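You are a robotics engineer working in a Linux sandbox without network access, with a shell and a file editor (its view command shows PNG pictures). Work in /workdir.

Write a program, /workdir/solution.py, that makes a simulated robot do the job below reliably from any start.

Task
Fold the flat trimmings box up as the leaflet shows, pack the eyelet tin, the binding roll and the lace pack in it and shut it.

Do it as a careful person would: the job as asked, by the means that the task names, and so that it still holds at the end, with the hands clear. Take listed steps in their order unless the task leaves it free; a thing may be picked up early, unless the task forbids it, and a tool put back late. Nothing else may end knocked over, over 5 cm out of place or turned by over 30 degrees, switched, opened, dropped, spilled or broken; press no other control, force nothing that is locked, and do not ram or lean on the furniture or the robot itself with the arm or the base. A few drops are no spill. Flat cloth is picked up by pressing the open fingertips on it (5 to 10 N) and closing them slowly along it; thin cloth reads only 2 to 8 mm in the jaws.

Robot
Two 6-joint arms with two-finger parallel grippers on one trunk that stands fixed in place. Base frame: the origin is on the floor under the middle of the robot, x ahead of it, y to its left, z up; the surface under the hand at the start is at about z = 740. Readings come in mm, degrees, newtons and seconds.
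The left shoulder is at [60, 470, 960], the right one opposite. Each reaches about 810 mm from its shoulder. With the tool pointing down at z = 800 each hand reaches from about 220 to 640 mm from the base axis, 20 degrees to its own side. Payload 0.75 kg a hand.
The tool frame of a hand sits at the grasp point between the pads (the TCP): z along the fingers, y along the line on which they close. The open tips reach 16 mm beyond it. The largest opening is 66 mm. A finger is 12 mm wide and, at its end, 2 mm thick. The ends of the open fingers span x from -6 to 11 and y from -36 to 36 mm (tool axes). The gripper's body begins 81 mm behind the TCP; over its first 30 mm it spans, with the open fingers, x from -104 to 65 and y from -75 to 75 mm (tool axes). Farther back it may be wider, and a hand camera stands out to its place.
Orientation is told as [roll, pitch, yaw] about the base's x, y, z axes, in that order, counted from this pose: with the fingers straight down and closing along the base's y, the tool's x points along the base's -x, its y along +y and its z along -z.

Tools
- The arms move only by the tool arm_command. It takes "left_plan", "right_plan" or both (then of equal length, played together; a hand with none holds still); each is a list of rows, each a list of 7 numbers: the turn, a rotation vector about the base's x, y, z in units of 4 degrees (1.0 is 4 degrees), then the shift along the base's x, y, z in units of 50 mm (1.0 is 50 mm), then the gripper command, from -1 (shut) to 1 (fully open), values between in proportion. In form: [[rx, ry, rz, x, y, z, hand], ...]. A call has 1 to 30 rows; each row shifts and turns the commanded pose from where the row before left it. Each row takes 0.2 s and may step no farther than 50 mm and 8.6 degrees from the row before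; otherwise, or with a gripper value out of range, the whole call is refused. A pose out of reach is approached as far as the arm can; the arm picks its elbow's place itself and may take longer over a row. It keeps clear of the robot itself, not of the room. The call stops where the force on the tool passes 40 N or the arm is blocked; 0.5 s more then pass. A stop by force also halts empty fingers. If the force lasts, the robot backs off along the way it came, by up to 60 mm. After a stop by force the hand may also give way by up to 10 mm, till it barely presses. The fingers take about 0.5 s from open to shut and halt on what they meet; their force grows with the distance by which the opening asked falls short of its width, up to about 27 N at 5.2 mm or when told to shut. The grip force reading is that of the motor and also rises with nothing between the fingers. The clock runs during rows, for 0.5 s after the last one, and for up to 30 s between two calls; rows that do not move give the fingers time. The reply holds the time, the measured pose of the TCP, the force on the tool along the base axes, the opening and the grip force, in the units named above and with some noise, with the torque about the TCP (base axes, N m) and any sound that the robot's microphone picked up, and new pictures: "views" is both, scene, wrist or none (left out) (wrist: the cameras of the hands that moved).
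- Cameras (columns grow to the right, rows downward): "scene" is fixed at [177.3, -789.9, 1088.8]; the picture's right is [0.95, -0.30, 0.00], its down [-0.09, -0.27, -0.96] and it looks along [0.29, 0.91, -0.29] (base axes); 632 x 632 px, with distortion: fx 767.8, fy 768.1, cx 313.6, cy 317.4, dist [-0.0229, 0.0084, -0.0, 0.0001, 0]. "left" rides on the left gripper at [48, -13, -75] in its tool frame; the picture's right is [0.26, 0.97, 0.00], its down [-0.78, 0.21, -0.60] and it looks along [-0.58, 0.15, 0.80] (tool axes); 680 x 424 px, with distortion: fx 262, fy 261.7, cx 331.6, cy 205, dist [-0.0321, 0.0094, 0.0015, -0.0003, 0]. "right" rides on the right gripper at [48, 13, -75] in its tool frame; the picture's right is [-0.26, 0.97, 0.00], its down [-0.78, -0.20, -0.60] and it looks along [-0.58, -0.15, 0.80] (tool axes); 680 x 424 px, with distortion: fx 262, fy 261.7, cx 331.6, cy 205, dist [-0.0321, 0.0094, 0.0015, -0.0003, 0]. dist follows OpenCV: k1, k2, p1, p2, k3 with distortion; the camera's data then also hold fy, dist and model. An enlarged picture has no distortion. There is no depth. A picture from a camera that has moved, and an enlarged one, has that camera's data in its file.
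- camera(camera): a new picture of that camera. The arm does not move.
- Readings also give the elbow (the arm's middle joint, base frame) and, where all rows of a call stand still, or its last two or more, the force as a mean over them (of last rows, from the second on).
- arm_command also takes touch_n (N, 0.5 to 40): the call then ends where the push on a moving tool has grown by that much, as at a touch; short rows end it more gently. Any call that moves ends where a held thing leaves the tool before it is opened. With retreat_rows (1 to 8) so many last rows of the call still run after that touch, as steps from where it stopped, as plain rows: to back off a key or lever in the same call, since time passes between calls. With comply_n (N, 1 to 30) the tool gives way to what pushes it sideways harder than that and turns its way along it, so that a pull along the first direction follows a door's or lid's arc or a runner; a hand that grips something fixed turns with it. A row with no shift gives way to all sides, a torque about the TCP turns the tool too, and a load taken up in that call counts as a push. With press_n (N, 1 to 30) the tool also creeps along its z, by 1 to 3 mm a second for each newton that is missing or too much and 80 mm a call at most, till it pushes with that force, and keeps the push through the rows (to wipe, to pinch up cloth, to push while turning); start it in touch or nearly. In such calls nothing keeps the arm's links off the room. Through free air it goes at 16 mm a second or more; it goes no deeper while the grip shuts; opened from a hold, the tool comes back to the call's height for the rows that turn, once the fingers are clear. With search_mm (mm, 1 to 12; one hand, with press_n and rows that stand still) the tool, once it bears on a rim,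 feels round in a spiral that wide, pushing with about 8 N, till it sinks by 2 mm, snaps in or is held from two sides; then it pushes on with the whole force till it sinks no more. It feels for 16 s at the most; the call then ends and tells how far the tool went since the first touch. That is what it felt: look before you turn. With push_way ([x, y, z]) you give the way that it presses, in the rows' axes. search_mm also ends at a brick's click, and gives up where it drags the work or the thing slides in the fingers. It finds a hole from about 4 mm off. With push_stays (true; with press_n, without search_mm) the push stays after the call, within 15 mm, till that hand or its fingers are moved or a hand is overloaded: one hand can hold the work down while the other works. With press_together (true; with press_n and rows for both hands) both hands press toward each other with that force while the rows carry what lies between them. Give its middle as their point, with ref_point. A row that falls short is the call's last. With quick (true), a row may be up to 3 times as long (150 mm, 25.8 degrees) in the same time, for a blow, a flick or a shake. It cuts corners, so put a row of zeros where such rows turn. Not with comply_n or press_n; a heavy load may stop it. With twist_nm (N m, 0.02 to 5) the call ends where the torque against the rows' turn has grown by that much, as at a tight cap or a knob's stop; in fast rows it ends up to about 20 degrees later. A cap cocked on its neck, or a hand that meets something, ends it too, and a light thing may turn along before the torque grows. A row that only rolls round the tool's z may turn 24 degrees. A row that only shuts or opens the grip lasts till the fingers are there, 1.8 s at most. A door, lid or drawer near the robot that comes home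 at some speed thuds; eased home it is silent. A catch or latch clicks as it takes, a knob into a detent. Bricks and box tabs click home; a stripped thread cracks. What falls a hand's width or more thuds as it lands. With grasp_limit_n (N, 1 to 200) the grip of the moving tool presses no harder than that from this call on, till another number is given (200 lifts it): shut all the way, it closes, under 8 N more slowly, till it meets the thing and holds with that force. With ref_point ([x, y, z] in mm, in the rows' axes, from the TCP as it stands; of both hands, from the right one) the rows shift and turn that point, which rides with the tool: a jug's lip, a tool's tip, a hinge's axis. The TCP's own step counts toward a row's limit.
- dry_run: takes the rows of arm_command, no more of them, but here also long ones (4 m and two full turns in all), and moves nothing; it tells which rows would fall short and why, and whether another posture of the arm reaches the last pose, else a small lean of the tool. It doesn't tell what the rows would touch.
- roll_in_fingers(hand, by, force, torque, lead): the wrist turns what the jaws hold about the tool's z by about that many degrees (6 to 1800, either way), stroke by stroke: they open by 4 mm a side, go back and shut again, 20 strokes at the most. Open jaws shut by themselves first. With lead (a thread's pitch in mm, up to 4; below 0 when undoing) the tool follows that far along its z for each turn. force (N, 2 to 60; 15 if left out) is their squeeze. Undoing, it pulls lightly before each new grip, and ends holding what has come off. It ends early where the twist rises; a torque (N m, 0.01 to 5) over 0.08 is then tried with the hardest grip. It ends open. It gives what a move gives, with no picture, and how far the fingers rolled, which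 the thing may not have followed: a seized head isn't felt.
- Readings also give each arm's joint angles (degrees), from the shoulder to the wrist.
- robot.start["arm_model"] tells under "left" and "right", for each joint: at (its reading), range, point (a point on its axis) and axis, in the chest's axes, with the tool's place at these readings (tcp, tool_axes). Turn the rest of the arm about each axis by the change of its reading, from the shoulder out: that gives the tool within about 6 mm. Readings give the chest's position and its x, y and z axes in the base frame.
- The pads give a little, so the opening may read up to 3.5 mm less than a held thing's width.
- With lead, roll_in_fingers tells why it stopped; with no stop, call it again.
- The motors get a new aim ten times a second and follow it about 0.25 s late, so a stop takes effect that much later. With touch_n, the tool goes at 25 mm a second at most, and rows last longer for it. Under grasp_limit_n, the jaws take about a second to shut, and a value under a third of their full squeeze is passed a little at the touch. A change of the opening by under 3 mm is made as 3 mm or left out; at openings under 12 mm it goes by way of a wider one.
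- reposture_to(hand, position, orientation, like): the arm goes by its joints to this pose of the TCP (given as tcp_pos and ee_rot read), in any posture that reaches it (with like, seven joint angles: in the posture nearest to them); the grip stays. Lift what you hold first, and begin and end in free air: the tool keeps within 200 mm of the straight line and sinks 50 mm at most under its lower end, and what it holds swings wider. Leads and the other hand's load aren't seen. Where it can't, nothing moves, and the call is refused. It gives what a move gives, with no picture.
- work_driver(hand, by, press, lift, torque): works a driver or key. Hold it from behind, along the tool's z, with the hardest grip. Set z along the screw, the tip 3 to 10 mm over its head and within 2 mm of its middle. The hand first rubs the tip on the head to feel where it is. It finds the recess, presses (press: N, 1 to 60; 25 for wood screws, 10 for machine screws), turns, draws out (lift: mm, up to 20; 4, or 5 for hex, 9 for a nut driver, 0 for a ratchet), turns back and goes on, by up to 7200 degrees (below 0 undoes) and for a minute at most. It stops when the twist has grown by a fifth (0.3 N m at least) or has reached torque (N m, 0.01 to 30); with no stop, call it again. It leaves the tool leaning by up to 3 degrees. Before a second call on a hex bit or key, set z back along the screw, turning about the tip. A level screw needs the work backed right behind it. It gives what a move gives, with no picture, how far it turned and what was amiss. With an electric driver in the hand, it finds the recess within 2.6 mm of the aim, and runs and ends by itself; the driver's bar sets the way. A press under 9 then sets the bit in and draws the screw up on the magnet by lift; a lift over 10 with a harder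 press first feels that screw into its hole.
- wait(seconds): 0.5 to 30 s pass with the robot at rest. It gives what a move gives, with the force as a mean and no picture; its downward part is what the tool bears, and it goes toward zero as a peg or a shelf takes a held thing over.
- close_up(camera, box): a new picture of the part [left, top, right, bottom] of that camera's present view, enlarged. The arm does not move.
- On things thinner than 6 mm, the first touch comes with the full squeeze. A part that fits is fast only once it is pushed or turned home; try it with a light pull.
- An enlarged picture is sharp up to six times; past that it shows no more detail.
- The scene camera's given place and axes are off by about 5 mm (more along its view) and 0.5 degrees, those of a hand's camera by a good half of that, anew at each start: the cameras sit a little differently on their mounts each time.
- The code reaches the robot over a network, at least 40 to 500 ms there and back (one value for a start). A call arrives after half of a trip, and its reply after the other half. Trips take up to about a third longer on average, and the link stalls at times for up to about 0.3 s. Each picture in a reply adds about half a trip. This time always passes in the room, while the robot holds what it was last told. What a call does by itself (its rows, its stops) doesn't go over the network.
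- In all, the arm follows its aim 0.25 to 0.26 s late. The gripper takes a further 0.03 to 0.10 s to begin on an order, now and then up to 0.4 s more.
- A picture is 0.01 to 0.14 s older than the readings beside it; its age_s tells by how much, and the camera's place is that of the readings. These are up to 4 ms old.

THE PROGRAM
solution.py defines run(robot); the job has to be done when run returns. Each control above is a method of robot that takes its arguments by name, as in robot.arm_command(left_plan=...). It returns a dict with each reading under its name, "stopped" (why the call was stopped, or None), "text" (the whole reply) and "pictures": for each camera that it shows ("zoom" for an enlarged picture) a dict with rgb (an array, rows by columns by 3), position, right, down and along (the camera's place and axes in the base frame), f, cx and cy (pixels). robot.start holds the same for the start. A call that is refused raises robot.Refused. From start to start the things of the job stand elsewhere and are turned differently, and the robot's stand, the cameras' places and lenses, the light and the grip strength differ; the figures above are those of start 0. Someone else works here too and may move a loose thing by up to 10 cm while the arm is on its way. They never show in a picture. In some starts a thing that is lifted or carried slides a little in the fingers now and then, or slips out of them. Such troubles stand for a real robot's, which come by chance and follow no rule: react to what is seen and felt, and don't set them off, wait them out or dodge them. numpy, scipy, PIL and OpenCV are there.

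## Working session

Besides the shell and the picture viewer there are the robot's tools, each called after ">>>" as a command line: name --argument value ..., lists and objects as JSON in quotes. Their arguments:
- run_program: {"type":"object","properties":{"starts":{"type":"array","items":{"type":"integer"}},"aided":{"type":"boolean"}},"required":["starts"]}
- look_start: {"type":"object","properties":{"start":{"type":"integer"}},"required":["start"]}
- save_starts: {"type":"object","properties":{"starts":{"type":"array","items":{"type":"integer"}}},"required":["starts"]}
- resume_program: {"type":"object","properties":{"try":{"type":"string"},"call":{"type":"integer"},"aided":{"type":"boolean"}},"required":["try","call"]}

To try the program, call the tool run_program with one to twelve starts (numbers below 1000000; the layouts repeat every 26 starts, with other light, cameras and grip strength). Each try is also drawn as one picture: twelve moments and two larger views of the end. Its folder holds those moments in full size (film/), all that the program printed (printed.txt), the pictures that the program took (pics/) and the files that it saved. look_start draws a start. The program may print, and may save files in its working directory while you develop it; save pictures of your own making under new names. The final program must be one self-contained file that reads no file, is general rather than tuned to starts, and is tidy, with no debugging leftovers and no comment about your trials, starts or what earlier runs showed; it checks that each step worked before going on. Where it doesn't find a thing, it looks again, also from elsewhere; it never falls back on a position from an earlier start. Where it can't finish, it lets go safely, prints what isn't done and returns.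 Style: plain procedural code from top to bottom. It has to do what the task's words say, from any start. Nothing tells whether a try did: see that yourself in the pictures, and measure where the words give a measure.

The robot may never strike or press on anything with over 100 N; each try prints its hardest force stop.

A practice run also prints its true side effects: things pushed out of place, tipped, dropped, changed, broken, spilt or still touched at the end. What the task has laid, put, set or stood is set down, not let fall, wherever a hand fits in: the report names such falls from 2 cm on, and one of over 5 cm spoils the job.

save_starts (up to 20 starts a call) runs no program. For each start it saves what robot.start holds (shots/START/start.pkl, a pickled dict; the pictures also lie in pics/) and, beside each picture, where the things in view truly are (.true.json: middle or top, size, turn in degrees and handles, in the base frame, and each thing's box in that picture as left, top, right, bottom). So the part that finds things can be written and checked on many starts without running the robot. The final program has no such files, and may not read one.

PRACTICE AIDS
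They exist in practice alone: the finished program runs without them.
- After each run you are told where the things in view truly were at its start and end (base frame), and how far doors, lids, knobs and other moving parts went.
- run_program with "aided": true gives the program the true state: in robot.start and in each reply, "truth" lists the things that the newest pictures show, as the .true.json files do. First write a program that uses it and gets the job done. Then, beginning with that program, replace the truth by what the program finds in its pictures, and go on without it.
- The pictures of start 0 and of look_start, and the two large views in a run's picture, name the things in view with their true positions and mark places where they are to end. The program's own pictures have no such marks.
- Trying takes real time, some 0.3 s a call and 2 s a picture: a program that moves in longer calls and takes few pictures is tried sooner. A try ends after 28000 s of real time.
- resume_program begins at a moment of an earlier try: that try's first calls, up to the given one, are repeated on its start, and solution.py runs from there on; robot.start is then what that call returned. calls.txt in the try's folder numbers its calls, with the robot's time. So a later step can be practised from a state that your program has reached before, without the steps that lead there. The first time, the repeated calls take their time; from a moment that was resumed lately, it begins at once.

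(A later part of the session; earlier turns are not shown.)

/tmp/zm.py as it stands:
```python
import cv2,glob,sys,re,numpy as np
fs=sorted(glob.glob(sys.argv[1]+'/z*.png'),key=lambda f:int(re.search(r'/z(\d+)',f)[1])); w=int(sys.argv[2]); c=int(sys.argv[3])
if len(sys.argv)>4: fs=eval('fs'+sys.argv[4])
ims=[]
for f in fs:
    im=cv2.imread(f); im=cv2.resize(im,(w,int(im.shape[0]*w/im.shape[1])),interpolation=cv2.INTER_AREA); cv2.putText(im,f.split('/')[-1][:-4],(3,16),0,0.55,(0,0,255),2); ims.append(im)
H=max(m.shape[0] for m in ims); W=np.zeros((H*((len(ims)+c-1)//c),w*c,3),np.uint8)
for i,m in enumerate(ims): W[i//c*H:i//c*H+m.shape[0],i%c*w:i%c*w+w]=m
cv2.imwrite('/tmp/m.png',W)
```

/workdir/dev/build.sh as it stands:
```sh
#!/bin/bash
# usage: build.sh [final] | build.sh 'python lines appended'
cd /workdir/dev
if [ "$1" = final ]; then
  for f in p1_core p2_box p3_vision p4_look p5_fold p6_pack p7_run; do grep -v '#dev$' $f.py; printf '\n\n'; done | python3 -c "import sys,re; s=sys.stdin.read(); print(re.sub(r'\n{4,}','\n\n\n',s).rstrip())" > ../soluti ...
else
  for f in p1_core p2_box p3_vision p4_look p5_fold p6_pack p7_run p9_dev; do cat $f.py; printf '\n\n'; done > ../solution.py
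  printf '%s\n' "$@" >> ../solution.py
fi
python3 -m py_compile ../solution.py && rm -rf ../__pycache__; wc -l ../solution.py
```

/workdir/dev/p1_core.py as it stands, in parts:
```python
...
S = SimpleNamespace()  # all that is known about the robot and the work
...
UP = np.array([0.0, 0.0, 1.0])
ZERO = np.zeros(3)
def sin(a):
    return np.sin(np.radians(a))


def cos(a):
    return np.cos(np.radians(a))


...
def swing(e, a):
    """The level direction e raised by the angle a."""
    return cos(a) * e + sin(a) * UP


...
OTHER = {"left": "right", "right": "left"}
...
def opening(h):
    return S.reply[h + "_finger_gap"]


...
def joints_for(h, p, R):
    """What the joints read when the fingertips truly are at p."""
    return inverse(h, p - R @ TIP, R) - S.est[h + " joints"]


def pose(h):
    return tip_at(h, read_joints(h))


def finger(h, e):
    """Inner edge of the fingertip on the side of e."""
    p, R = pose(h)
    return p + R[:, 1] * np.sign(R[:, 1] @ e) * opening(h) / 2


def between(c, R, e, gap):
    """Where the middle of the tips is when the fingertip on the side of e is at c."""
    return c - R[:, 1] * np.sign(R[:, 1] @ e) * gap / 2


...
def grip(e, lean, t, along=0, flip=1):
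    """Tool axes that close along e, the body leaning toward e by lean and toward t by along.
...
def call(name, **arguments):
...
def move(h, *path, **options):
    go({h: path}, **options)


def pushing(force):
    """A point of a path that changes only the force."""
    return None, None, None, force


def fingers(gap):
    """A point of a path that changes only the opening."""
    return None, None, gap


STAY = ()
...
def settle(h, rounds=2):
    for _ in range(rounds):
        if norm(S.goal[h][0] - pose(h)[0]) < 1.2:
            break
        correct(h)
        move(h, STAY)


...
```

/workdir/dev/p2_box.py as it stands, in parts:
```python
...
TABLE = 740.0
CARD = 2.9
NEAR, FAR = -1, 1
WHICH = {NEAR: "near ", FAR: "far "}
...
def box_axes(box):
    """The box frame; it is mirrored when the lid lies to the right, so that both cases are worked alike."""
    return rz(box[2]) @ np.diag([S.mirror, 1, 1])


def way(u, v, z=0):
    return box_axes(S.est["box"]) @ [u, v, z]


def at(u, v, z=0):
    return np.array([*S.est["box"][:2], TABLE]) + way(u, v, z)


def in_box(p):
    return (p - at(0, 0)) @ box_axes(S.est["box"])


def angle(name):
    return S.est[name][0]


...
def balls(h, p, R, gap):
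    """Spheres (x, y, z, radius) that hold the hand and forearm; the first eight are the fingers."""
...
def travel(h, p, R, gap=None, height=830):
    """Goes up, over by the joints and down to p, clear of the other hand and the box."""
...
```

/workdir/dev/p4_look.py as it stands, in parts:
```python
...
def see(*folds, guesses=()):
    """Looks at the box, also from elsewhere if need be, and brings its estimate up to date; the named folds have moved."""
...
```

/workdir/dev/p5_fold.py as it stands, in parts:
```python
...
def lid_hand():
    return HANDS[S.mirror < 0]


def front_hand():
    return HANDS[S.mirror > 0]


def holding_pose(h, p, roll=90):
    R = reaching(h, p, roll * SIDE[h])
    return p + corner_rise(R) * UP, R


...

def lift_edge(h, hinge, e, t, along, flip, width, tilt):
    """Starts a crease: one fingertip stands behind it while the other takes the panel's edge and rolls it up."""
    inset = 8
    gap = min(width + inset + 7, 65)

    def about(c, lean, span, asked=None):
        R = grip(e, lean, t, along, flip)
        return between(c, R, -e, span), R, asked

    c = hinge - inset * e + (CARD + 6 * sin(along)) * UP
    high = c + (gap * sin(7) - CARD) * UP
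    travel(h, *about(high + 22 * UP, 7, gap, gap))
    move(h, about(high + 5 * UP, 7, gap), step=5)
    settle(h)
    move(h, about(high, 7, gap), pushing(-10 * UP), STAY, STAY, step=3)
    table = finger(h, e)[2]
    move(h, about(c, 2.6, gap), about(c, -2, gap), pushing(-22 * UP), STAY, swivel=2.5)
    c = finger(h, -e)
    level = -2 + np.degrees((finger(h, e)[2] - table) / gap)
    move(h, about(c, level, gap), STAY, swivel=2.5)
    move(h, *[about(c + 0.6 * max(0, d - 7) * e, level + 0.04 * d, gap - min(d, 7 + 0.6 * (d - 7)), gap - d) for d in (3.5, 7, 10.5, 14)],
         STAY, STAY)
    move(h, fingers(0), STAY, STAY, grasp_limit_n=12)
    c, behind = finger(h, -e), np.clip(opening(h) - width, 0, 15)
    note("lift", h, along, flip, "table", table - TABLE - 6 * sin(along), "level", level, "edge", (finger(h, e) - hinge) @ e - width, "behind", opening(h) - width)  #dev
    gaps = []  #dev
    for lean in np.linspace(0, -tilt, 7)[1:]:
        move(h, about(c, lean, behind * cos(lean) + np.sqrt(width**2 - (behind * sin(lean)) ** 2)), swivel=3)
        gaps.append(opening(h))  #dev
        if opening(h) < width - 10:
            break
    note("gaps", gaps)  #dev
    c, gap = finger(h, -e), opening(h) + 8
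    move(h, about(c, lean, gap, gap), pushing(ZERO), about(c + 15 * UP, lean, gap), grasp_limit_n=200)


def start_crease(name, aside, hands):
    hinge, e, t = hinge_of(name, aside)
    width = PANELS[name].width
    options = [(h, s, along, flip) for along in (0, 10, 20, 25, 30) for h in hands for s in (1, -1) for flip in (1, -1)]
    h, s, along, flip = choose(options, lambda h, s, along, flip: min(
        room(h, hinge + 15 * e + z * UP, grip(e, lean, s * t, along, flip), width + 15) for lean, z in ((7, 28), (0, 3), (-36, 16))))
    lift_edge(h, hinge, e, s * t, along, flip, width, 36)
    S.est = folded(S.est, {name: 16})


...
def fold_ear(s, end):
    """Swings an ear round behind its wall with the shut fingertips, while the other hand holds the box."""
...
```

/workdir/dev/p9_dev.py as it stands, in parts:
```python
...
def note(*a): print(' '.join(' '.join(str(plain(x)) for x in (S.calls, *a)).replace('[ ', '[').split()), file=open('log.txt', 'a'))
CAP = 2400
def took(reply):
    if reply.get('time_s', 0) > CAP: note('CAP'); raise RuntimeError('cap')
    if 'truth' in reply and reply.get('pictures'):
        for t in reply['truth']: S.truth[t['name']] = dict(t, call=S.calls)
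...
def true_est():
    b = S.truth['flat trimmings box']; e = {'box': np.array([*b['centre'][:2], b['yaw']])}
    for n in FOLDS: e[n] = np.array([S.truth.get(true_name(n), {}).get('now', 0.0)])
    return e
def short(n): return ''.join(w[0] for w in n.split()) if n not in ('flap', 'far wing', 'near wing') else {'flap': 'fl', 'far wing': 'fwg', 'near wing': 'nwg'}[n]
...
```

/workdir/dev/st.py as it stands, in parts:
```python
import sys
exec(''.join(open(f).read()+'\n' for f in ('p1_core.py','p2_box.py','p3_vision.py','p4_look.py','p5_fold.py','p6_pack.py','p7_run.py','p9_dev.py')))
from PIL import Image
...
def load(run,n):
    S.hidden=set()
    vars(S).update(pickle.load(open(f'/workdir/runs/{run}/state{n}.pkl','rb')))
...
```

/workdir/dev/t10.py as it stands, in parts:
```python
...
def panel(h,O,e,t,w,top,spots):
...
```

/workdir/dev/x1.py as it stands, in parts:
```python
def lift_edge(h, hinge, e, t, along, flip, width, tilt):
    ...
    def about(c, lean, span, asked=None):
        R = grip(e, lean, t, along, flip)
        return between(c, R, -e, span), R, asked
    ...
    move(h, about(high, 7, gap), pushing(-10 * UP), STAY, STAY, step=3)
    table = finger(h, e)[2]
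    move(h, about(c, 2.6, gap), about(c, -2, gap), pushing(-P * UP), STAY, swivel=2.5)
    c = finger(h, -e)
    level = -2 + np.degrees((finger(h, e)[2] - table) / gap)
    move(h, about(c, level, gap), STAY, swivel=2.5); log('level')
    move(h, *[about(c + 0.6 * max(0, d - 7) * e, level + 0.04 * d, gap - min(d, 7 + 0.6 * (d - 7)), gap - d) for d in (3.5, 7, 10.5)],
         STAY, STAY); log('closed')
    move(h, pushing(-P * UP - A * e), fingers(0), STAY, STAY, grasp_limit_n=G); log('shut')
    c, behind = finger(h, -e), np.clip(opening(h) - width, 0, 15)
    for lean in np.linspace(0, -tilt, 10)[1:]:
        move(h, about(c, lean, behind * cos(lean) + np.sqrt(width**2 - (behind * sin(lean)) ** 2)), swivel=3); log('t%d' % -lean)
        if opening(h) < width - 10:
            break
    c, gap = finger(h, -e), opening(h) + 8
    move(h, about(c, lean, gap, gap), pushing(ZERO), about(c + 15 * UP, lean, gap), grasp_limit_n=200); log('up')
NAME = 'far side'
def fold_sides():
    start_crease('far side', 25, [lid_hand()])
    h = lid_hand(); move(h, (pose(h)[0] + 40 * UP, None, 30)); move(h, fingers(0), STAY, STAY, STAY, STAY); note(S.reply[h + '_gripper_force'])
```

>>> resume_program --try "089_start14" --call 176 --aided true

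```text
start 14: the program ran to its end; ended at 386 s after 32 calls; force stops 0; side effects: none; picture: runs/091_start14/film.png
truly, at the start (base frame, mm): flat trimmings box middle [480.0, -144.0, 741.0], turned 19.0 degrees; eyelet tin middle [595.0, 287.0, 748.0], turned -75.0 degrees; flat trimmings box inside top [479.0, -143.0, 743.0], turned 19.0 degrees; binding roll middle [502.0, 170.0, 748.0], turned -160.0 degrees; lace pack middle [572.0, -345.0, 748.0], turned -153.0 degrees; flat trimmings box lid flap middle [396.0, 99.0, 741.0], turned to 0.0 degrees (shut 90.0, open 0.0); flat trimmings box left lid wing middle [324.0, -9.0, 741.0], turned to 0.0 degrees (shut 90.0, open 0.0); flat trimmings box lid middle [422.0, 22.0, 741.0], turned to 0.0 degrees (shut 90.0, open 0.0); flat trimmings box left side middle [373.0, -181.0, 741.0], turned to 0.0 degrees (shut 90.0, open 0.0); flat trimmings box left back ear middle [344.0, -96.0, 741.0], turned to 0.0 degrees (shut 90.0, open 0.0); flat trimmings box left front ear middle [403.0, -269.0, 741.0], turned to -0.0 degrees (shut 90.0, open 0.0); flat trimmings box right lid wing middle [519.0, 58.0, 741.0], turned to 0.0 degrees (shut 90.0, open 0.0); flat trimmings box back wall middle [450.0, -59.0, 741.0], turned to -0.0 degrees (shut 90.0, open 0.0); flat trimmings box front wall middle [509.0, -230.0, 741.0], turned to -0.0 degrees (shut 90.0, open 0.0); flat trimmings box wall top middle [517.0, -254.0, 741.0], turned to -0.0 degrees (shut 90.0, open 0.0); flat trimmings box right back ear middle [557.0, -22.0, 741.0], turned to 0.0 degrees (shut 90.0, open 0.0)
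truly, at the end (base frame, mm): flat trimmings box middle [437.0, -19.0, 742.0], turned 19.0 degrees; eyelet tin middle [595.0, 287.0, 748.0], turned -75.0 degrees; flat trimmings box inside top [436.0, -18.0, 743.0], turned 19.0 degrees; binding roll middle [492.0, 275.0, 748.0], turned -161.0 degrees; lace pack middle [572.0, -345.0, 748.0], turned -153.0 degrees; flat trimmings box right side middle [543.0, 18.0, 746.0], turned to 11.0 degrees (shut 90.0, open 0.0); flat trimmings box right back ear middle [513.0, 103.0, 746.0], turned to 0.9 degrees (shut 90.0, open 0.0); flat trimmings box back wall middle [406.0, 66.0, 742.0], turned to -0.3 degrees (shut 90.0, open 0.0); flat trimmings box right front ear middle [574.0, -70.0, 746.0], turned to 1.0 degrees (shut 90.0, open 0.0); flat trimmings box front wall middle [467.0, -105.0, 742.0], turned to 0.9 degrees (shut 90.0, open 0.0); flat trimmings box right lid wing middle [474.0, 184.0, 742.0], turned to 0.3 degrees (shut 90.0, open 0.0); flat trimmings box wall top middle [475.0, -129.0, 742.0], turned to 0.6 degrees (shut 90.0, open 0.0); flat trimmings box left side middle [350.0, -50.0, 763.0], turned to 88.0 degrees (shut 90.0, open 0.0); flat trimmings box lid middle [378.0, 147.0, 742.0], turned to 0.2 degrees (shut 90.0, open 0.0); flat trimmings box left back ear middle [313.0, 31.0, 763.0], turned to -19.1 degrees (shut 90.0, open 0.0); flat trimmings box inner wall middle [483.0, -152.0, 743.0], turned to 0.2 degrees (shut 90.0, open 0.0)
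truly, parts that move: flat trimmings box lid flap turns from 90 (shut) to 0 (open) degrees: 0 at the start, 0 to 0.4 on the way, 0.4 at the end; flat trimmings box left lid wing turns from 90 (shut) to 0 (open) degrees: 0 at the start, 0 to 0.2 on the way, 0.2 at the end; flat trimmings box lid turns from 90 (shut) to 0 (open) degrees: 0 at the start, -0.3 to 0.2 on the way, 0.2 at the end; flat trimmings box left side turns from 90 (shut) to 0 (open) degrees: 0 at the start, 0 to 88.6 on the way, 88 at the end; flat trimmings box left back ear turns from 90 (shut) to 0 (open) degrees: 0 at the start, -19.1 to 0 on the way, -19.1 at the end; flat trimmings box left front ear turns from 90 (shut) to 0 (open) degrees: -0 at the start, -19.1 to -0 on the way, -19.1 at the end; flat trimmings box right lid wing turns from 90 (shut) to 0 (open) degrees: 0 at the start, 0 to 0.4 on the way, 0.3 at the end; flat trimmings box back wall turns from 90 (shut) to 0 (open) degrees: -0 at the start, -1.1 to 0.4 on the way, -0.3 at the end
The box is folded, packed and shut.
```

```bash
cd /workdir/runs; cat $(ls -d 09* | tail -1)/log.txt
```

```text
182 level in [-12.8 2.7 2.3] out [50.2 4.4 0.1] gap 63.0 gf 0.1 F [2. -6. 21.] ang 0.2 [433. -43. 24.]
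184 closed in [-12.2 2.7 2.5] out [43.6 4.1 0.6] gap 55.9 gf 9.1 F [-4. 6. 22.] ang 0.6 [433. -43. 24.]
186 shut in [-13. 3.3 2.6] out [42.6 4.7 0.4] gap 55.7 gf 15.7 F [3. 6. 25.] ang 0.3 [432. -43. 24.]
188 t4 in [-13.6 5.3 2.7] out [39.1 6.4 5.7] gap 52.8 gf 14.2 F [14. -13. 18.] ang 7.3 [429. -43. 25.]
190 t8 in [-12.5 6.1 2.9] out [36.2 6.9 8.9] gap 49.1 gf 15.3 F [12. -12. 19.] ang 11.5 [427. -43. 25.]
192 t12 in [-8.6 6.9 3.2] out [33. 7.6 11.3] gap 42.4 gf 12.9 F [9. -5. 20.] ang 14.4 [424. -44. 25.]
194 t16 in [-8.2 7.1 3.2] out [31. 7.8 13.6] gap 40.5 gf 15.2 F [12. -13. 18.] ang 18.0 [424. -45. 25.]
196 t20 in [-8.5 7.3 3.5] out [28.5 8.1 16.2] gap 39.1 gf 15.5 F [10. -9. 18.] ang 21.9 [423. -45. 25.]
198 t24 in [-8.8 7.3 3.8] out [27.2 8.2 18.9] gap 39.1 gf 16.0 F [ 9. -11. 17.] ang 25.7 [423. -45. 25.]
200 t28 in [-9.4 7.3 3.8] out [25.6 8.2 21.2] gap 39.1 gf 15.2 F [6. -2. 22.] ang 29.3 [423. -45. 25.]
202 t32 in [-9.6 7.2 4.1] out [24.1 8. 23.9] gap 39.1 gf 15.4 F [6. 3. 27.] ang 33.2 [423. -45. 25.]
204 t36 in [-10.3 7.1 3.8] out [21.8 7.8 26. ] gap 39.1 gf 16.0 F [5. 5. 31.] ang 37.5 [423. -46. 25.]
206 up in [-11.5 8.9 15.8] out [26.6 8.7 43.3] gap 47.0 gf 0.0 F [ 3. -15. -10.] ang 10.4 [419. -41. 23.]
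208 24.8
```

```bash
cd /workdir/dev; python3 - <<'E'
s=open('x1.py').read()
s=s.replace("fingers(0), STAY, STAY, grasp_limit_n=G)","fingers(width - 2), STAY, STAY, grasp_limit_n=G)")
s=s.replace("about(c + 15 * UP, lean, gap), grasp","about(c + 15 * swing(-e, 50), lean, gap), grasp")
s=s.replace("move(h, (pose(h)[0] + 40 * UP, None, 30)); move(h, fingers(0), STAY, STAY, STAY, STAY); note(S.reply[h + '_gripper_force'])","move(h, (pose(h)[0] + 40 * UP,)); call('camera', camera='scene'); note(true_est()[NAME][0], true_est()['box'])")
open('x1.py','w').write(s)
E
./build.sh "$(cat x1.py)" "RESUME='/workdir/runs/089_start14/state176.pkl'; STAGE=1; LAST=1; G=15; A=4; P=24; INSET=13"
```

```text
1978 ../solution.py
```

>>> resume_program --try "089_start14" --call 176 --aided true

```text
start 14: the program ran to its end; ended at 386 s after 34 calls; force stops 0; side effects: none; picture: runs/092_start14/film.png
truly, at the start (base frame, mm): flat trimmings box middle [480.0, -144.0, 741.0], turned 19.0 degrees; eyelet tin middle [595.0, 287.0, 748.0], turned -75.0 degrees; flat trimmings box inside top [479.0, -143.0, 743.0], turned 19.0 degrees; binding roll middle [502.0, 170.0, 748.0], turned -160.0 degrees; lace pack middle [572.0, -345.0, 748.0], turned -153.0 degrees; flat trimmings box lid flap middle [396.0, 99.0, 741.0], turned to 0.0 degrees (shut 90.0, open 0.0); flat trimmings box left lid wing middle [324.0, -9.0, 741.0], turned to 0.0 degrees (shut 90.0, open 0.0); flat trimmings box lid middle [422.0, 22.0, 741.0], turned to 0.0 degrees (shut 90.0, open 0.0); flat trimmings box left side middle [373.0, -181.0, 741.0], turned to 0.0 degrees (shut 90.0, open 0.0); flat trimmings box left back ear middle [344.0, -96.0, 741.0], turned to 0.0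 degrees (shut 90.0, open 0.0); flat trimmings box left front ear middle [403.0, -269.0, 741.0], turned to -0.0 degrees (shut 90.0, open 0.0); flat trimmings box right lid wing middle [519.0, 58.0, 741.0], turned to 0.0 degrees (shut 90.0, open 0.0); flat trimmings box back wall middle [450.0, -59.0, 741.0], turned to -0.0 degrees (shut 90.0, open 0.0); flat trimmings box front wall middle [509.0, -230.0, 741.0], turned to -0.0 degrees (shut 90.0, open 0.0); flat trimmings box wall top middle [517.0, -254.0, 741.0], turned to -0.0 degrees (shut 90.0, open 0.0); flat trimmings box right back ear middle [557.0, -22.0, 741.0], turned to 0.0 degrees (shut 90.0, open 0.0)
truly, at the end (base frame, mm): flat trimmings box middle [426.0, -42.0, 741.0], turned 25.0 degrees; eyelet tin middle [595.0, 287.0, 748.0], turned -75.0 degrees; flat trimmings box inside top [426.0, -41.0, 743.0], turned 25.0 degrees; binding roll middle [492.0, 275.0, 748.0], turned -161.0 degrees; lace pack middle [572.0, -345.0, 748.0], turned -153.0 degrees; flat trimmings box right side middle [528.0, 5.0, 747.0], turned to 15.7 degrees (shut 90.0, open 0.0); flat trimmings box right back ear middle [490.0, 87.0, 748.0], turned to 1.2 degrees (shut 90.0, open 0.0); flat trimmings box back wall middle [388.0, 40.0, 742.0], turned to 0.1 degrees (shut 90.0, open 0.0); flat trimmings box right front ear middle [567.0, -79.0, 747.0], turned to 0.2 degrees (shut 90.0, open 0.0); flat trimmings box right lid wing middle [444.0, 163.0, 742.0], turned to 0.3 degrees (shut 90.0, open 0.0); flat trimmings box front wall middle [465.0, -125.0, 742.0], turned to 0.2 degrees (shut 90.0, open 0.0); flat trimmings box lid middle [352.0, 117.0, 742.0], turned to -0.2 degrees (shut 90.0, open 0.0); flat trimmings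 box wall top middle [475.0, -147.0, 742.0], turned to 0.4 degrees (shut 90.0, open 0.0); flat trimmings box left side middle [343.0, -81.0, 763.0], turned to 88.4 degrees (shut 90.0, open 0.0); flat trimmings box left back ear middle [298.0, -4.0, 763.0], turned to -19.1 degrees (shut 90.0, open 0.0); flat trimmings box inner wall middle [486.0, -169.0, 742.0], turned to 0.0 degrees (shut 90.0, open 0.0)
truly, parts that move: flat trimmings box lid flap turns from 90 (shut) to 0 (open) degrees: 0 at the start, 0 to 0.4 on the way, 0.4 at the end; flat trimmings box left lid wing turns from 90 (shut) to 0 (open) degrees: 0 at the start, 0 to 0.2 on the way, 0.2 at the end; flat trimmings box lid turns from 90 (shut) to 0 (open) degrees: 0 at the start, -0.3 to 0 on the way, -0.2 at the end; flat trimmings box left side turns from 90 (shut) to 0 (open) degrees: 0 at the start, 0 to 88.6 on the way, 88.4 at the end; flat trimmings box left back ear turns from 90 (shut) to 0 (open) degrees: 0 at the start, -19.1 to 0 on the way, -19.1 at the end; flat trimmings box left front ear turns from 90 (shut) to 0 (open) degrees: -0 at the start, -19.1 to -0 on the way, -19.1 at the end; flat trimmings box right lid wing turns from 90 (shut) to 0 (open) degrees: 0 at the start, 0 to 0.4 on the way, 0.3 at the end; flat trimmings box back wall turns from 90 (shut) to 0 (open) degrees: -0 at the start, -0 to 0.3 on the way, 0.1 at the end
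The box is folded, packed and shut.
```

```bash
cd /workdir/runs; cat $(ls -d 09* | tail -1)/log.txt
```

```text
184 level in [-12.9 2.7 2.5] out [50. 5. 0.2] gap 62.9 gf 0.1 F [-5. 5. 23.] ang 0.2 [433. -43. 24.]
186 closed in [-12.5 3. 2.3] out [43.3 4.8 0. ] gap 55.9 gf 9.7 F [-1. -4. 23.] ang 0.1 [433. -43. 24.]
188 shut in [-12.8 4. 2.6] out [42.5 5.5 0.3] gap 55.4 gf 14.4 F [2. 5. 26.] ang 0.1 [432. -42. 24.]
190 t4 in [-14.2 5.4 2.8] out [40.3 6.8 5.4] gap 54.6 gf 12.4 F [12. -15. 18.] ang 6.9 [430. -42. 24.]
192 t8 in [-14.4 6.6 2.8] out [38.5 7.8 9.1] gap 53.3 gf 12.1 F [12. -15. 17.] ang 12.0 [429. -42. 24.]
194 t12 in [-13.9 6.9 2.9] out [37.3 8. 12.5] gap 52.1 gf 12.0 F [11. -14. 19.] ang 16.9 [429. -42. 25.]
196 t16 in [-8.4 8.4 3.2] out [34.6 9.1 14.8] gap 44.5 gf 9.5 F [ 9. -12. 18.] ang 19.8 [427. -42. 25.]
198 t20 in [-8.8 8.4 3. ] out [32.9 9.2 17.3] gap 44.2 gf 8.5 F [ 9. -12. 20.] ang 23.9 [427. -42. 25.]
200 t24 in [-9. 8.4 3.4] out [31.6 9.3 20.4] gap 44.0 gf 8.0 F [8. -7. 20.] ang 28.1 [427. -42. 25.]
202 t28 in [-9.5 8.3 3.1] out [29.5 9.1 23. ] gap 43.8 gf 7.7 F [6. -5. 23.] ang 32.6 [427. -42. 25.]
204 t32 in [-9.5 8.2 3.4] out [27.9 9. 25.6] gap 43.5 gf 6.2 F [4. 2. 27.] ang 36.6 [427. -42. 25.]
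206 t36 in [-9.8 8.1 3.4] out [25.7 9. 28.2] gap 43.3 gf 4.8 F [3. 5. 32.] ang 41.2 [427. -42. 25.]
208 up in [-18. 8.9 14. ] out [23.1 8.7 44.5] gap 51.2 gf 0.0 F [ 3. -13. -9.] ang 15.7 [426. -42. 25.]
210 15.7 [426. -42. 25.]
```

```bash
cd /workdir/dev; python3 - <<'E'
s=open('p5_fold.py').read()
a=s.index('def lift_edge'); b=s.index('def start_crease')
s=s[:a]+'''def lift_edge(h, hinge, e, t, along, flip, width, tilt):
    """Starts a crease: one fingertip stands behind it while the other takes the panel's edge and rolls it up.

    The jaws are never asked to close so far that the standing fingertip could slide onto the panel."""
    inset = min(12, 58 - width)
    gap = width + inset + 7

    def about(c, lean, span, asked=None):
        R = grip(e, lean, t, along, flip)
        return between(c, R, -e, span), R, asked

    c = hinge - inset * e + (CARD + 6 * sin(along)) * UP
    high = c + (gap * sin(7) - CARD) * UP
    travel(h, *about(high + 22 * UP, 7, gap, gap))
    move(h, about(high + 5 * UP, 7, gap), step=5)
    settle(h)
    move(h, about(high, 7, gap), pushing(-10 * UP), STAY, STAY, step=3)
    table = finger(h, e)[2]
    move(h, about(c, 2.6, gap), about(c, -2, gap), pushing(-21 * UP), STAY, swivel=2.5)
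    c = finger(h, -e)
    level = -2 + np.degrees((finger(h, e)[2] - table) / gap)
    move(h, about(c, level, gap), STAY, swivel=2.5)
    move(h, *[about(c + 0.6 * max(0, d - 7) * e, level + 0.04 * d, gap - min(d, 7 + 0.6 * (d - 7)), gap - d) for d in (3.5, 7, 10.5)],
         STAY, STAY)
    move(h, pushing(-21 * UP - 3 * e), fingers(width - 2), STAY, STAY, grasp_limit_n=13)
    note("lift", h, along, flip, "table", table - TABLE - 6 * sin(along), "level", level, "edge", (finger(h, e) - hinge) @ e - width, "behind", opening(h) - width)  #dev
    c, behind = finger(h, -e), np.clip(opening(h) - width, 0, 15)
    move(h, *[about(c, lean, behind * cos(lean) + np.sqrt(width**2 - (behind * sin(lean)) ** 2)) for lean in np.linspace(0, -tilt, 7)[1:]],
         STAY, swivel=2.5)
    note("gap", opening(h) - width, S.reply[h + "_gripper_force"])  #dev
    c, gap = finger(h, -e), opening(h) + 8
    move(h, about(c, -tilt, gap, gap), pushing(ZERO), about(c + 15 * swing(-e, 50), -tilt, gap), grasp_limit_n=200)


'''+s[b:]
open('p5_fold.py','w').write(s)
E
cat > /tmp/a.py <<'E'
exec(open('st.py').read())
def ear_geo(s,end,along,lean,flip,holder):
    name=WHICH[s] + ("back ear" if end > 0 else "front ear")
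    h, out, inward = lid_hand() if end > 0 else front_hand(), way(0, end), way(-s, 0)
    first = min(angle(name), 60) - 16
    def sweep(a, R):
        n = cos(a) * inward - sin(a) * out
        overhang = max(0, 0.15 + 0.25 * abs(R[:, 1] @ n) - R[:, 2] @ n)
        standoff = CARD / 2 + 6 * abs(R[:, 0] @ n) + 2 * abs(R[:, 1] @ n) + 22 * overhang
        return at(91.5 * s, 65.7 * end, 15) + (38 if end > 0 else 44) * (cos(a) * out + sin(a) * inward) - standoff * n, R, n
    R = grip(out, lean, -inward, along, flip)
    if end>0: other=balls(OTHER[h],*holding_pose(OTHER[h],at(*holder[:2],CARD),holder[2]),0)
    else: other=balls(OTHER[h],at(91.5 * s, 36, 20), grip(way(s, 0), 0, way(0, 1), *holder),3)
    print(name,along,lean,flip)
    for a in (first,0,45,90,120,149):
        p=sweep(a,R)[0]; B=balls(h,p,R,0); d=norm(B[:,None,:3]-other[:,:3],axis=2)-B[:,3:]-other[:,3]; i=np.unravel_index(d.argmin(),d.shape)
        print(round(a),in_box(p),joints_for(h,p,R),'hands',round(d.min()),[int(x) for x in i],'low',round((B[8:,2]-B[8:,3]).min()-TABLE))
load('089_start3',180); ear_geo(NEAR,1,20,5,1,(20,-45,90))
load('089_start0',223); ear_geo(NEAR,1,20,5,1,(20,-45,90))
load('089_start3',224); ear_geo(NEAR,1,20,15,1,(-10,-45,90))
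load('089_start3',277); ear_geo(FAR,-1,-35,35,1,(15,1))
load('089_start0',277); ear_geo(FAR,-1,-30,15,-1,(15,-1))
E
python3 /tmp/a.py; sed -n 181,204p ../runs/089_start3/calls.txt | awk '{printf "%s:%s ",$1,$2}'
```

```text
near back ear 20 5 1
-34 [-119.8   92.5   15. ] [ -72.8   48.2   73.7   23.8   61.  -115.1] hands 94 [13, 18] low 70
0 [-98.6 103.7  15. ] [ -70.9   45.3   79.5   24.7   57.7 -114.8] hands 90 [8, 18] low 70
45 [-69.8  97.7  15. ] [ -67.5   45.3   79.6   25.1   56.5 -111.8] hands 63 [8, 18] low 70
90 [-53.5  76.3  15. ] [ -65.3   48.5   73.1   24.4   58.7 -108.2] hands 40 [8, 18] low 70
120 [-50.4  60.9  15. ] [ -64.7   51.3   67.3   23.7   61.2 -106.4] hands 31 [8, 15] low 70
149 [-55.6  42.9  15. ] [ -65.    55.3   59.2   22.9   65.1 -104.8] hands 19 [8, 15] low 70
near back ear 20 5 1
-28 [-116.2   95.5   15. ] [ -74.6   48.1   73.8   25.8   59.8 -116.2] hands 96 [13, 18] low 70
0 [-98.6 103.7  15. ] [ -72.9   46.1   78.    26.4   57.2 -115.7] hands 93 [8, 18] low 70
45 [-69.8  97.7  15. ] [ -69.6   46.2   77.8   26.7   56.2 -112.7] hands 66 [8, 18] low 70
90 [-53.5  76.3  15. ] [ -67.4   49.6   70.9   25.9   58.7 -109.1] hands 42 [8, 18] low 70
120 [-50.4  60.9  15. ] [ -66.9   52.5   64.9   25.2   61.3 -107.2] hands 34 [8, 18] low 70
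149 [-55.6  42.9  15. ] [ -67.3   56.6   56.6   24.4   65.3 -105.7] hands 26 [8, 15] low 70
near back ear 20 15 1
7 [-94.3 104.3  15. ] [ -72.    40.9   90.1   33.8   43.6 -124.2] hands 82 [8, 18] low 70
0 [-98.6 103.7  15. ] [ -72.5   41.1   89.6   33.7   44.  -124.5] hands 85 [8, 18] low 70
45 [-69.2  97.1  15. ] [ -68.9   41.2   89.3   33.5   42.6 -121. ] hands 61 [8, 18] low 70
90 [-53.5  72.9  15. ] [ -66.7   44.6   82.4   31.5   44.6 -116.2] hands 34 [8, 18] low 70
120 [-51.9  58.3  15. ] [ -66.3   46.9   77.6   30.2   46.6 -114.1] hands 24 [8, 18] low 70
149 [-57.1  42.   15. ] [ -66.7   49.9   71.5   28.9   49.5 -112.4] hands 22 [8, 18] low 70
far front ear -35 35 1
-50 [142.7 -72.8  15. ] [ 32.3  63.1  55.8  55.6  32.4 152.6] hands 28 [8, 13] low 31
0 [ 113.8 -109.7   15. ] [ 28.5  57.1  68.7  65.4  31.8 138.5] hands 68 [8, 13] low 31
45 [  71.4 -107.8   15. ] [ 28.5  50.3  83.7  78.4  29.1 123.5] hands 87 [8, 13] low 31
90 [ 47.5 -70.8  15. ] [ 33.   47.1  90.9  88.4  25.5 115.8] hands 81 [8, 13] low 31
120 [ 51.6 -46.8  15. ] [ 35.9  47.8  89.1  88.3  23.6 118.3] hands 68 [8, 13] low 31
149 [ 64.1 -30.8  15. ] [ 37.7  49.8  84.7  83.7  22.5 124.6] hands 52 [8, 13] low 31
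far front ear -30 15 -1
-33 [135.8 -89.6  15. ] [37.  61.7 50.9 13.2 36.7  1.8] hands 36 [12, 18] low 56
0 [ 112.4 -109.7   15. ] [35.2 55.8 63.1 17.7 31.3 -4.6] hands 63 [12, 18] low 56
45 [  73.4 -109.8   15. ] [ 35.5  48.7  78.   23.4  24.1 -10.8] hands 85 [12, 18] low 56
90 [ 47.5 -73.5  15. ] [40.  45.3 85.1 22.3 19.2 -6.7] hands 73 [12, 12] low 56
120 [ 50.9 -48.1  15. ] [42.9 46.5 82.5 17.  19.6  1. ] hands 48 [12, 12] low 56
149 [ 63.3 -31.3  15. ] [44.4 49.  77.3 12.6 21.8  6.7] hands 28 [12, 12] low 56
181:408.8 182:411.6 183:415.9 184:417.8 185:419.4 186:420.7 187:422.0 188:423.3 189:424.7 190:426.0 191:427.2 192:428.5 193:429.6 194:430.9 195:432.2 196:433.6 197:434.9 198:436.4 199:438.1 200:439.3 201:443.3 202:447.1 203:451.4 204:453.9 
```

```bash
cd /workdir/dev; cat > x2.py <<'E'
def trace(h, *a):
    r = call("close_up", camera="scene", box=ZOOM); cv2.imwrite(f"z{S.calls}_{a[0]:.0f}.png", r["pictures"]["zoom"]["rgb"][..., ::-1])
    e = true_est(); o = OTHER[h]
    note(h[0], *a, 'tip', in_box(pose(h)[0]), 'err', in_box(pose(h)[0]) - in_box(S.goal[h][0]), 'holder', in_box(pose(o)[0]), np.round(np.array(S.reply[o + '_wrist_force']) @ box_axes(S.est['box'])),
         ' '.join('%s=%.0f' % (short(n), e[n][0]) for n in NAMES), e['box'])
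def fold_ears():
    global NAMES
    NAMES = ['near side', 'near back ear']
    fold_ear(NEAR, 1); see('near back ear')
E
./build.sh "$(cat x2.py)" "RESUME='/workdir/runs/089_start2/state208.pkl'; STAGE=2; LAST=2; ZOOM=[170,190,490,460]"
```

```text
1949 ../solution.py
```

>>> resume_program --try "089_start2" --call 208 --aided true

```text
start 2: the program ran to its end; ended at 488 s after 38 calls; force stops 0; side effects: trim box right back ear is still touched; picture: runs/093_start2/film.png
truly, at the start (base frame, mm): flat trimmings box middle [368.0, 9.0, 741.0], turned 159.0 degrees; eyelet tin middle [617.0, 252.0, 748.0], turned -89.0 degrees; flat trimmings box inside top [368.0, 7.0, 743.0], turned 159.0 degrees; binding roll middle [412.0, 291.0, 748.0], turned 39.0 degrees; lace pack middle [406.0, -317.0, 748.0], turned -149.0 degrees; flat trimmings box back wall middle [336.0, -76.0, 741.0], turned to -0.0 degrees (shut 90.0, open 0.0); flat trimmings box lid middle [305.0, -156.0, 741.0], turned to -0.0 degrees (shut 90.0, open 0.0); flat trimmings box left back ear middle [441.0, -116.0, 741.0], turned to 0.0 degrees (shut 90.0, open 0.0); flat trimmings box right back ear middle [230.0, -35.0, 741.0], turned to 0.0 degrees (shut 90.0, open 0.0); flat trimmings box left lid wing middle [400.0, -196.0, 741.0], turned to 0.0 degrees (shut 90.0, open 0.0); flat trimmings box right lid wing middle [208.0, -121.0, 741.0], turned to 0.0 degrees (shut 90.0, open 0.0); flat trimmings box lid flap middle [275.0, -231.0, 741.0], turned to 0.0 degrees (shut 90.0, open 0.0); flat trimmings box left side middle [474.0, -32.0, 741.0], turned to 0.0 degrees (shut 90.0, open 0.0); flat trimmings box right side middle [263.0, 49.0, 741.0],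 turned to 0.0 degrees (shut 90.0, open 0.0); flat trimmings box front wall middle [401.0, 93.0, 741.0], turned to -0.0 degrees (shut 90.0, open 0.0); flat trimmings box right front ear middle [296.0, 136.0, 741.0], turned to -0.0 degrees (shut 90.0, open 0.0)
truly, at the end (base frame, mm): flat trimmings box middle [476.0, 40.0, 742.0], turned 147.0 degrees; eyelet tin middle [617.0, 252.0, 748.0], turned -89.0 degrees; flat trimmings box inside top [475.0, 38.0, 743.0], turned 147.0 degrees; binding roll middle [412.0, 291.0, 748.0], turned 39.0 degrees; lace pack middle [406.0, -317.0, 748.0], turned -149.0 degrees; flat trimmings box right back ear middle [359.0, 10.0, 763.0], turned to 21.2 degrees (shut 90.0, open 0.0); flat trimmings box right side middle [400.0, 89.0, 763.0], turned to 91.6 degrees (shut 90.0, open 0.0); flat trimmings box right lid wing middle [292.0, -55.0, 742.0], turned to 0.2 degrees (shut 90.0, open 0.0); flat trimmings box back wall middle [427.0, -37.0, 742.0], turned to -0.7 degrees (shut 90.0, open 0.0); flat trimmings box lid middle [380.0, -108.0, 741.0], turned to 0.5 degrees (shut 90.0, open 0.0); flat trimmings box right front ear middle [444.0, 170.0, 763.0], turned to -14.6 degrees (shut 90.0, open 0.0); flat trimmings box lid flap middle [336.0, -176.0, 742.0], turned to 0.2 degrees (shut 90.0, open 0.0); flat trimmings box left back ear middle [518.0, -89.0, 764.0], turned to -38.1 degrees (shut 90.0, open 0.0); flat trimmings box left side middle [552.0, -10.0, 763.0], turned to 93.1 degrees (shut 90.0, open 0.0); flat trimmings box front wall middle [525.0, 116.0, 742.0], turned to 0.8 degrees (shut 90.0, open 0.0); flat trimmings box left lid wing middle [465.0, -167.0, 742.0], turned to 0.2 degrees (shut 90.0, open 0.0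)
truly, parts that move: flat trimmings box back wall turns from 90 (shut) to 0 (open) degrees: -0 at the start, -4.4 to 0.3 on the way, -0.7 at the end; flat trimmings box lid turns from 90 (shut) to 0 (open) degrees: -0 at the start, -0.2 to 3.2 on the way, 0.5 at the end; flat trimmings box left back ear turns from 90 (shut) to 0 (open) degrees: 0 at the start, -73.1 to 0.3 on the way, -38.1 at the end; flat trimmings box right back ear turns from 90 (shut) to 0 (open) degrees: 0 at the start, -32.1 to 38.7 on the way, 21.2 at the end; flat trimmings box left lid wing turns from 90 (shut) to 0 (open) degrees: 0 at the start, 0 to 0.3 on the way, 0.2 at the end; flat trimmings box right lid wing turns from 90 (shut) to 0 (open) degrees: 0 at the start, 0 to 0.2 on the way, 0.2 at the end; flat trimmings box lid flap turns from 90 (shut) to 0 (open) degrees: 0 at the start, 0 to 0.3 on the way, 0.2 at the end; flat trimmings box left side turns from 90 (shut) to 0 (open) degrees: 0 at the start, 0 to 159.1 on the way, 93.1 at the end
Stopped: right hand out of reach, approached as far as the arm can: row 1 (row 1: the arm would meet the other arm; short by 4.0 mm and 0.0 degrees). Not done: the ears, the front wall, the lid's flaps, the back wall, packing, shutting.
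```

```bash
cd /workdir/runs; d=$(ls -d 09* | tail -1); cat $d/log.txt; python3 /tmp/zm.py $d 400 4 '[1::2]'
```

```text
208 hold_for (20 5 1) (20 -45 90)
214 r -16.6 0.0 tip [-107.4 99.6 15. ] err [2.1 -0.4 -0. ] holder [20. -44.4 3.3] [-2. -1. 21.] ns=87 nbe=-14 [426. 21. 148.]
216 r -2.6 0.2 tip [-101. 102.7 15.7] err [-0.6 -0.7 0.7] holder [20. -44.4 3.3] [-2. 0. 20.] ns=87 nbe=-6 [426. 21. 148.]
218 r 11.4 0.3 tip [-92.1 103.6 15.2] err [-0.9 -0.8 0.2] holder [20. -44.4 3.3] [-3. -1. 20.] ns=89 nbe=6 [426. 21. 148.]
220 r 25.4 0.6 tip [-83.9 102.7 15. ] err [-2.1 -0.5 -0. ] holder [20. -44.4 3.3] [-2. 0. 20.] ns=93 nbe=17 [426. 21. 148.]
222 r 39.4 1.0 tip [-75.5 99.2 16.5] err [-2.8 -0.3 1.5] holder [20. -44.4 3.3] [-1. -0. 20.] ns=94 nbe=31 [426. 21. 148.]
224 r 53.4 2.9 tip [-75.6 97. 15.2] err [-9.8 2.2 0.2] holder [20.2 -44.6 3.3] [-1. -1. 20.] ns=96 nbe=32 [426. 21. 148.]
226 r 53.4 4.0 tip [-75.1 96.3 15.2] err [-9.3 1.5 0.2] holder [20.2 -44.7 3.3] [-1. -0. 20.] ns=97 nbe=32 [426. 21. 148.]
228 r 67.4 4.0 tip [-73.7 90.2 15.9] err [-13.8 1.5 0.9] holder [20.8 -47.1 3.4] [0. -1. 21.] ns=98 nbe=36 [429. 23. 148.]
230 r 81.4 4.0 tip [-74.8 82.2 15.5] err [-19.4 1. 0.5] holder [22.4 -52.7 3.6] [1. -2. 20.] ns=98 nbe=37 [432. 27. 147.]
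232 r 95.4 3.5 tip [-76.4 75.2 15.4] err [-23.8 1.4 0.4] holder [23.3 -56.5 3.7] [4. -2. 19.] ns=98 nbe=37 [435. 30. 146.]
234 r 109.4 0.4 tip [-78.7 68.7 15.2] err [-27.9 1.9 0.2] holder [24.2 -59.8 3.5] [3. -3. 20.] ns=98 nbe=37 [437. 33. 146.]
236 r 123.4 0.0 tip [-80. 63.7 14.8] err [-29.5 4.8 -0.2] holder [24.9 -62.7 3.6] [6. -2. 20.] ns=98 nbe=38 [439. 36. 145.]
238 r 137.4 0.0 tip [-81.8 55.6 14.6] err [-29.5 5.4 -0.4] holder [26.3 -67.4 3.7] [5. -4. 19.] ns=98 nbe=38 [442. 40. 143.]
240 r 149 0.0 tip [-85.3 48.3 13.5] err [-29.7 5.4 -1.5] holder [26.9 -70.5 3.6] [5. -4. 19.] ns=98 nbe=38 [443. 43. 142.]
241 STOP None (right hand out of reach, approached as far as the arm can: row 1 (row 1: the arm would meet the other arm; short by 4.0 mm and 0.0 degrees))
242 STOP None (right hand out of reach, approached as far as the arm can: row 4 (row 4: the arm would meet the other arm; short by 12.0 mm and 0.0 degrees))
243 STOP None (right hand out of reach, approached as far as the arm can: row 4 (row 4: the arm would meet the other arm; short by 16.0 mm and 1.0 degrees))
244 STOP None (right hand out of reach, approached as far as the arm can: row 4 (row 4: the arm would meet the other arm; short by 17.0 mm and 1.0 degrees))
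246 GAVE UP right hand out of reach, approached as far as the arm can: row 1 (row 1: the arm would meet the other arm; short by 4.0 mm and 0.0 degrees)
```

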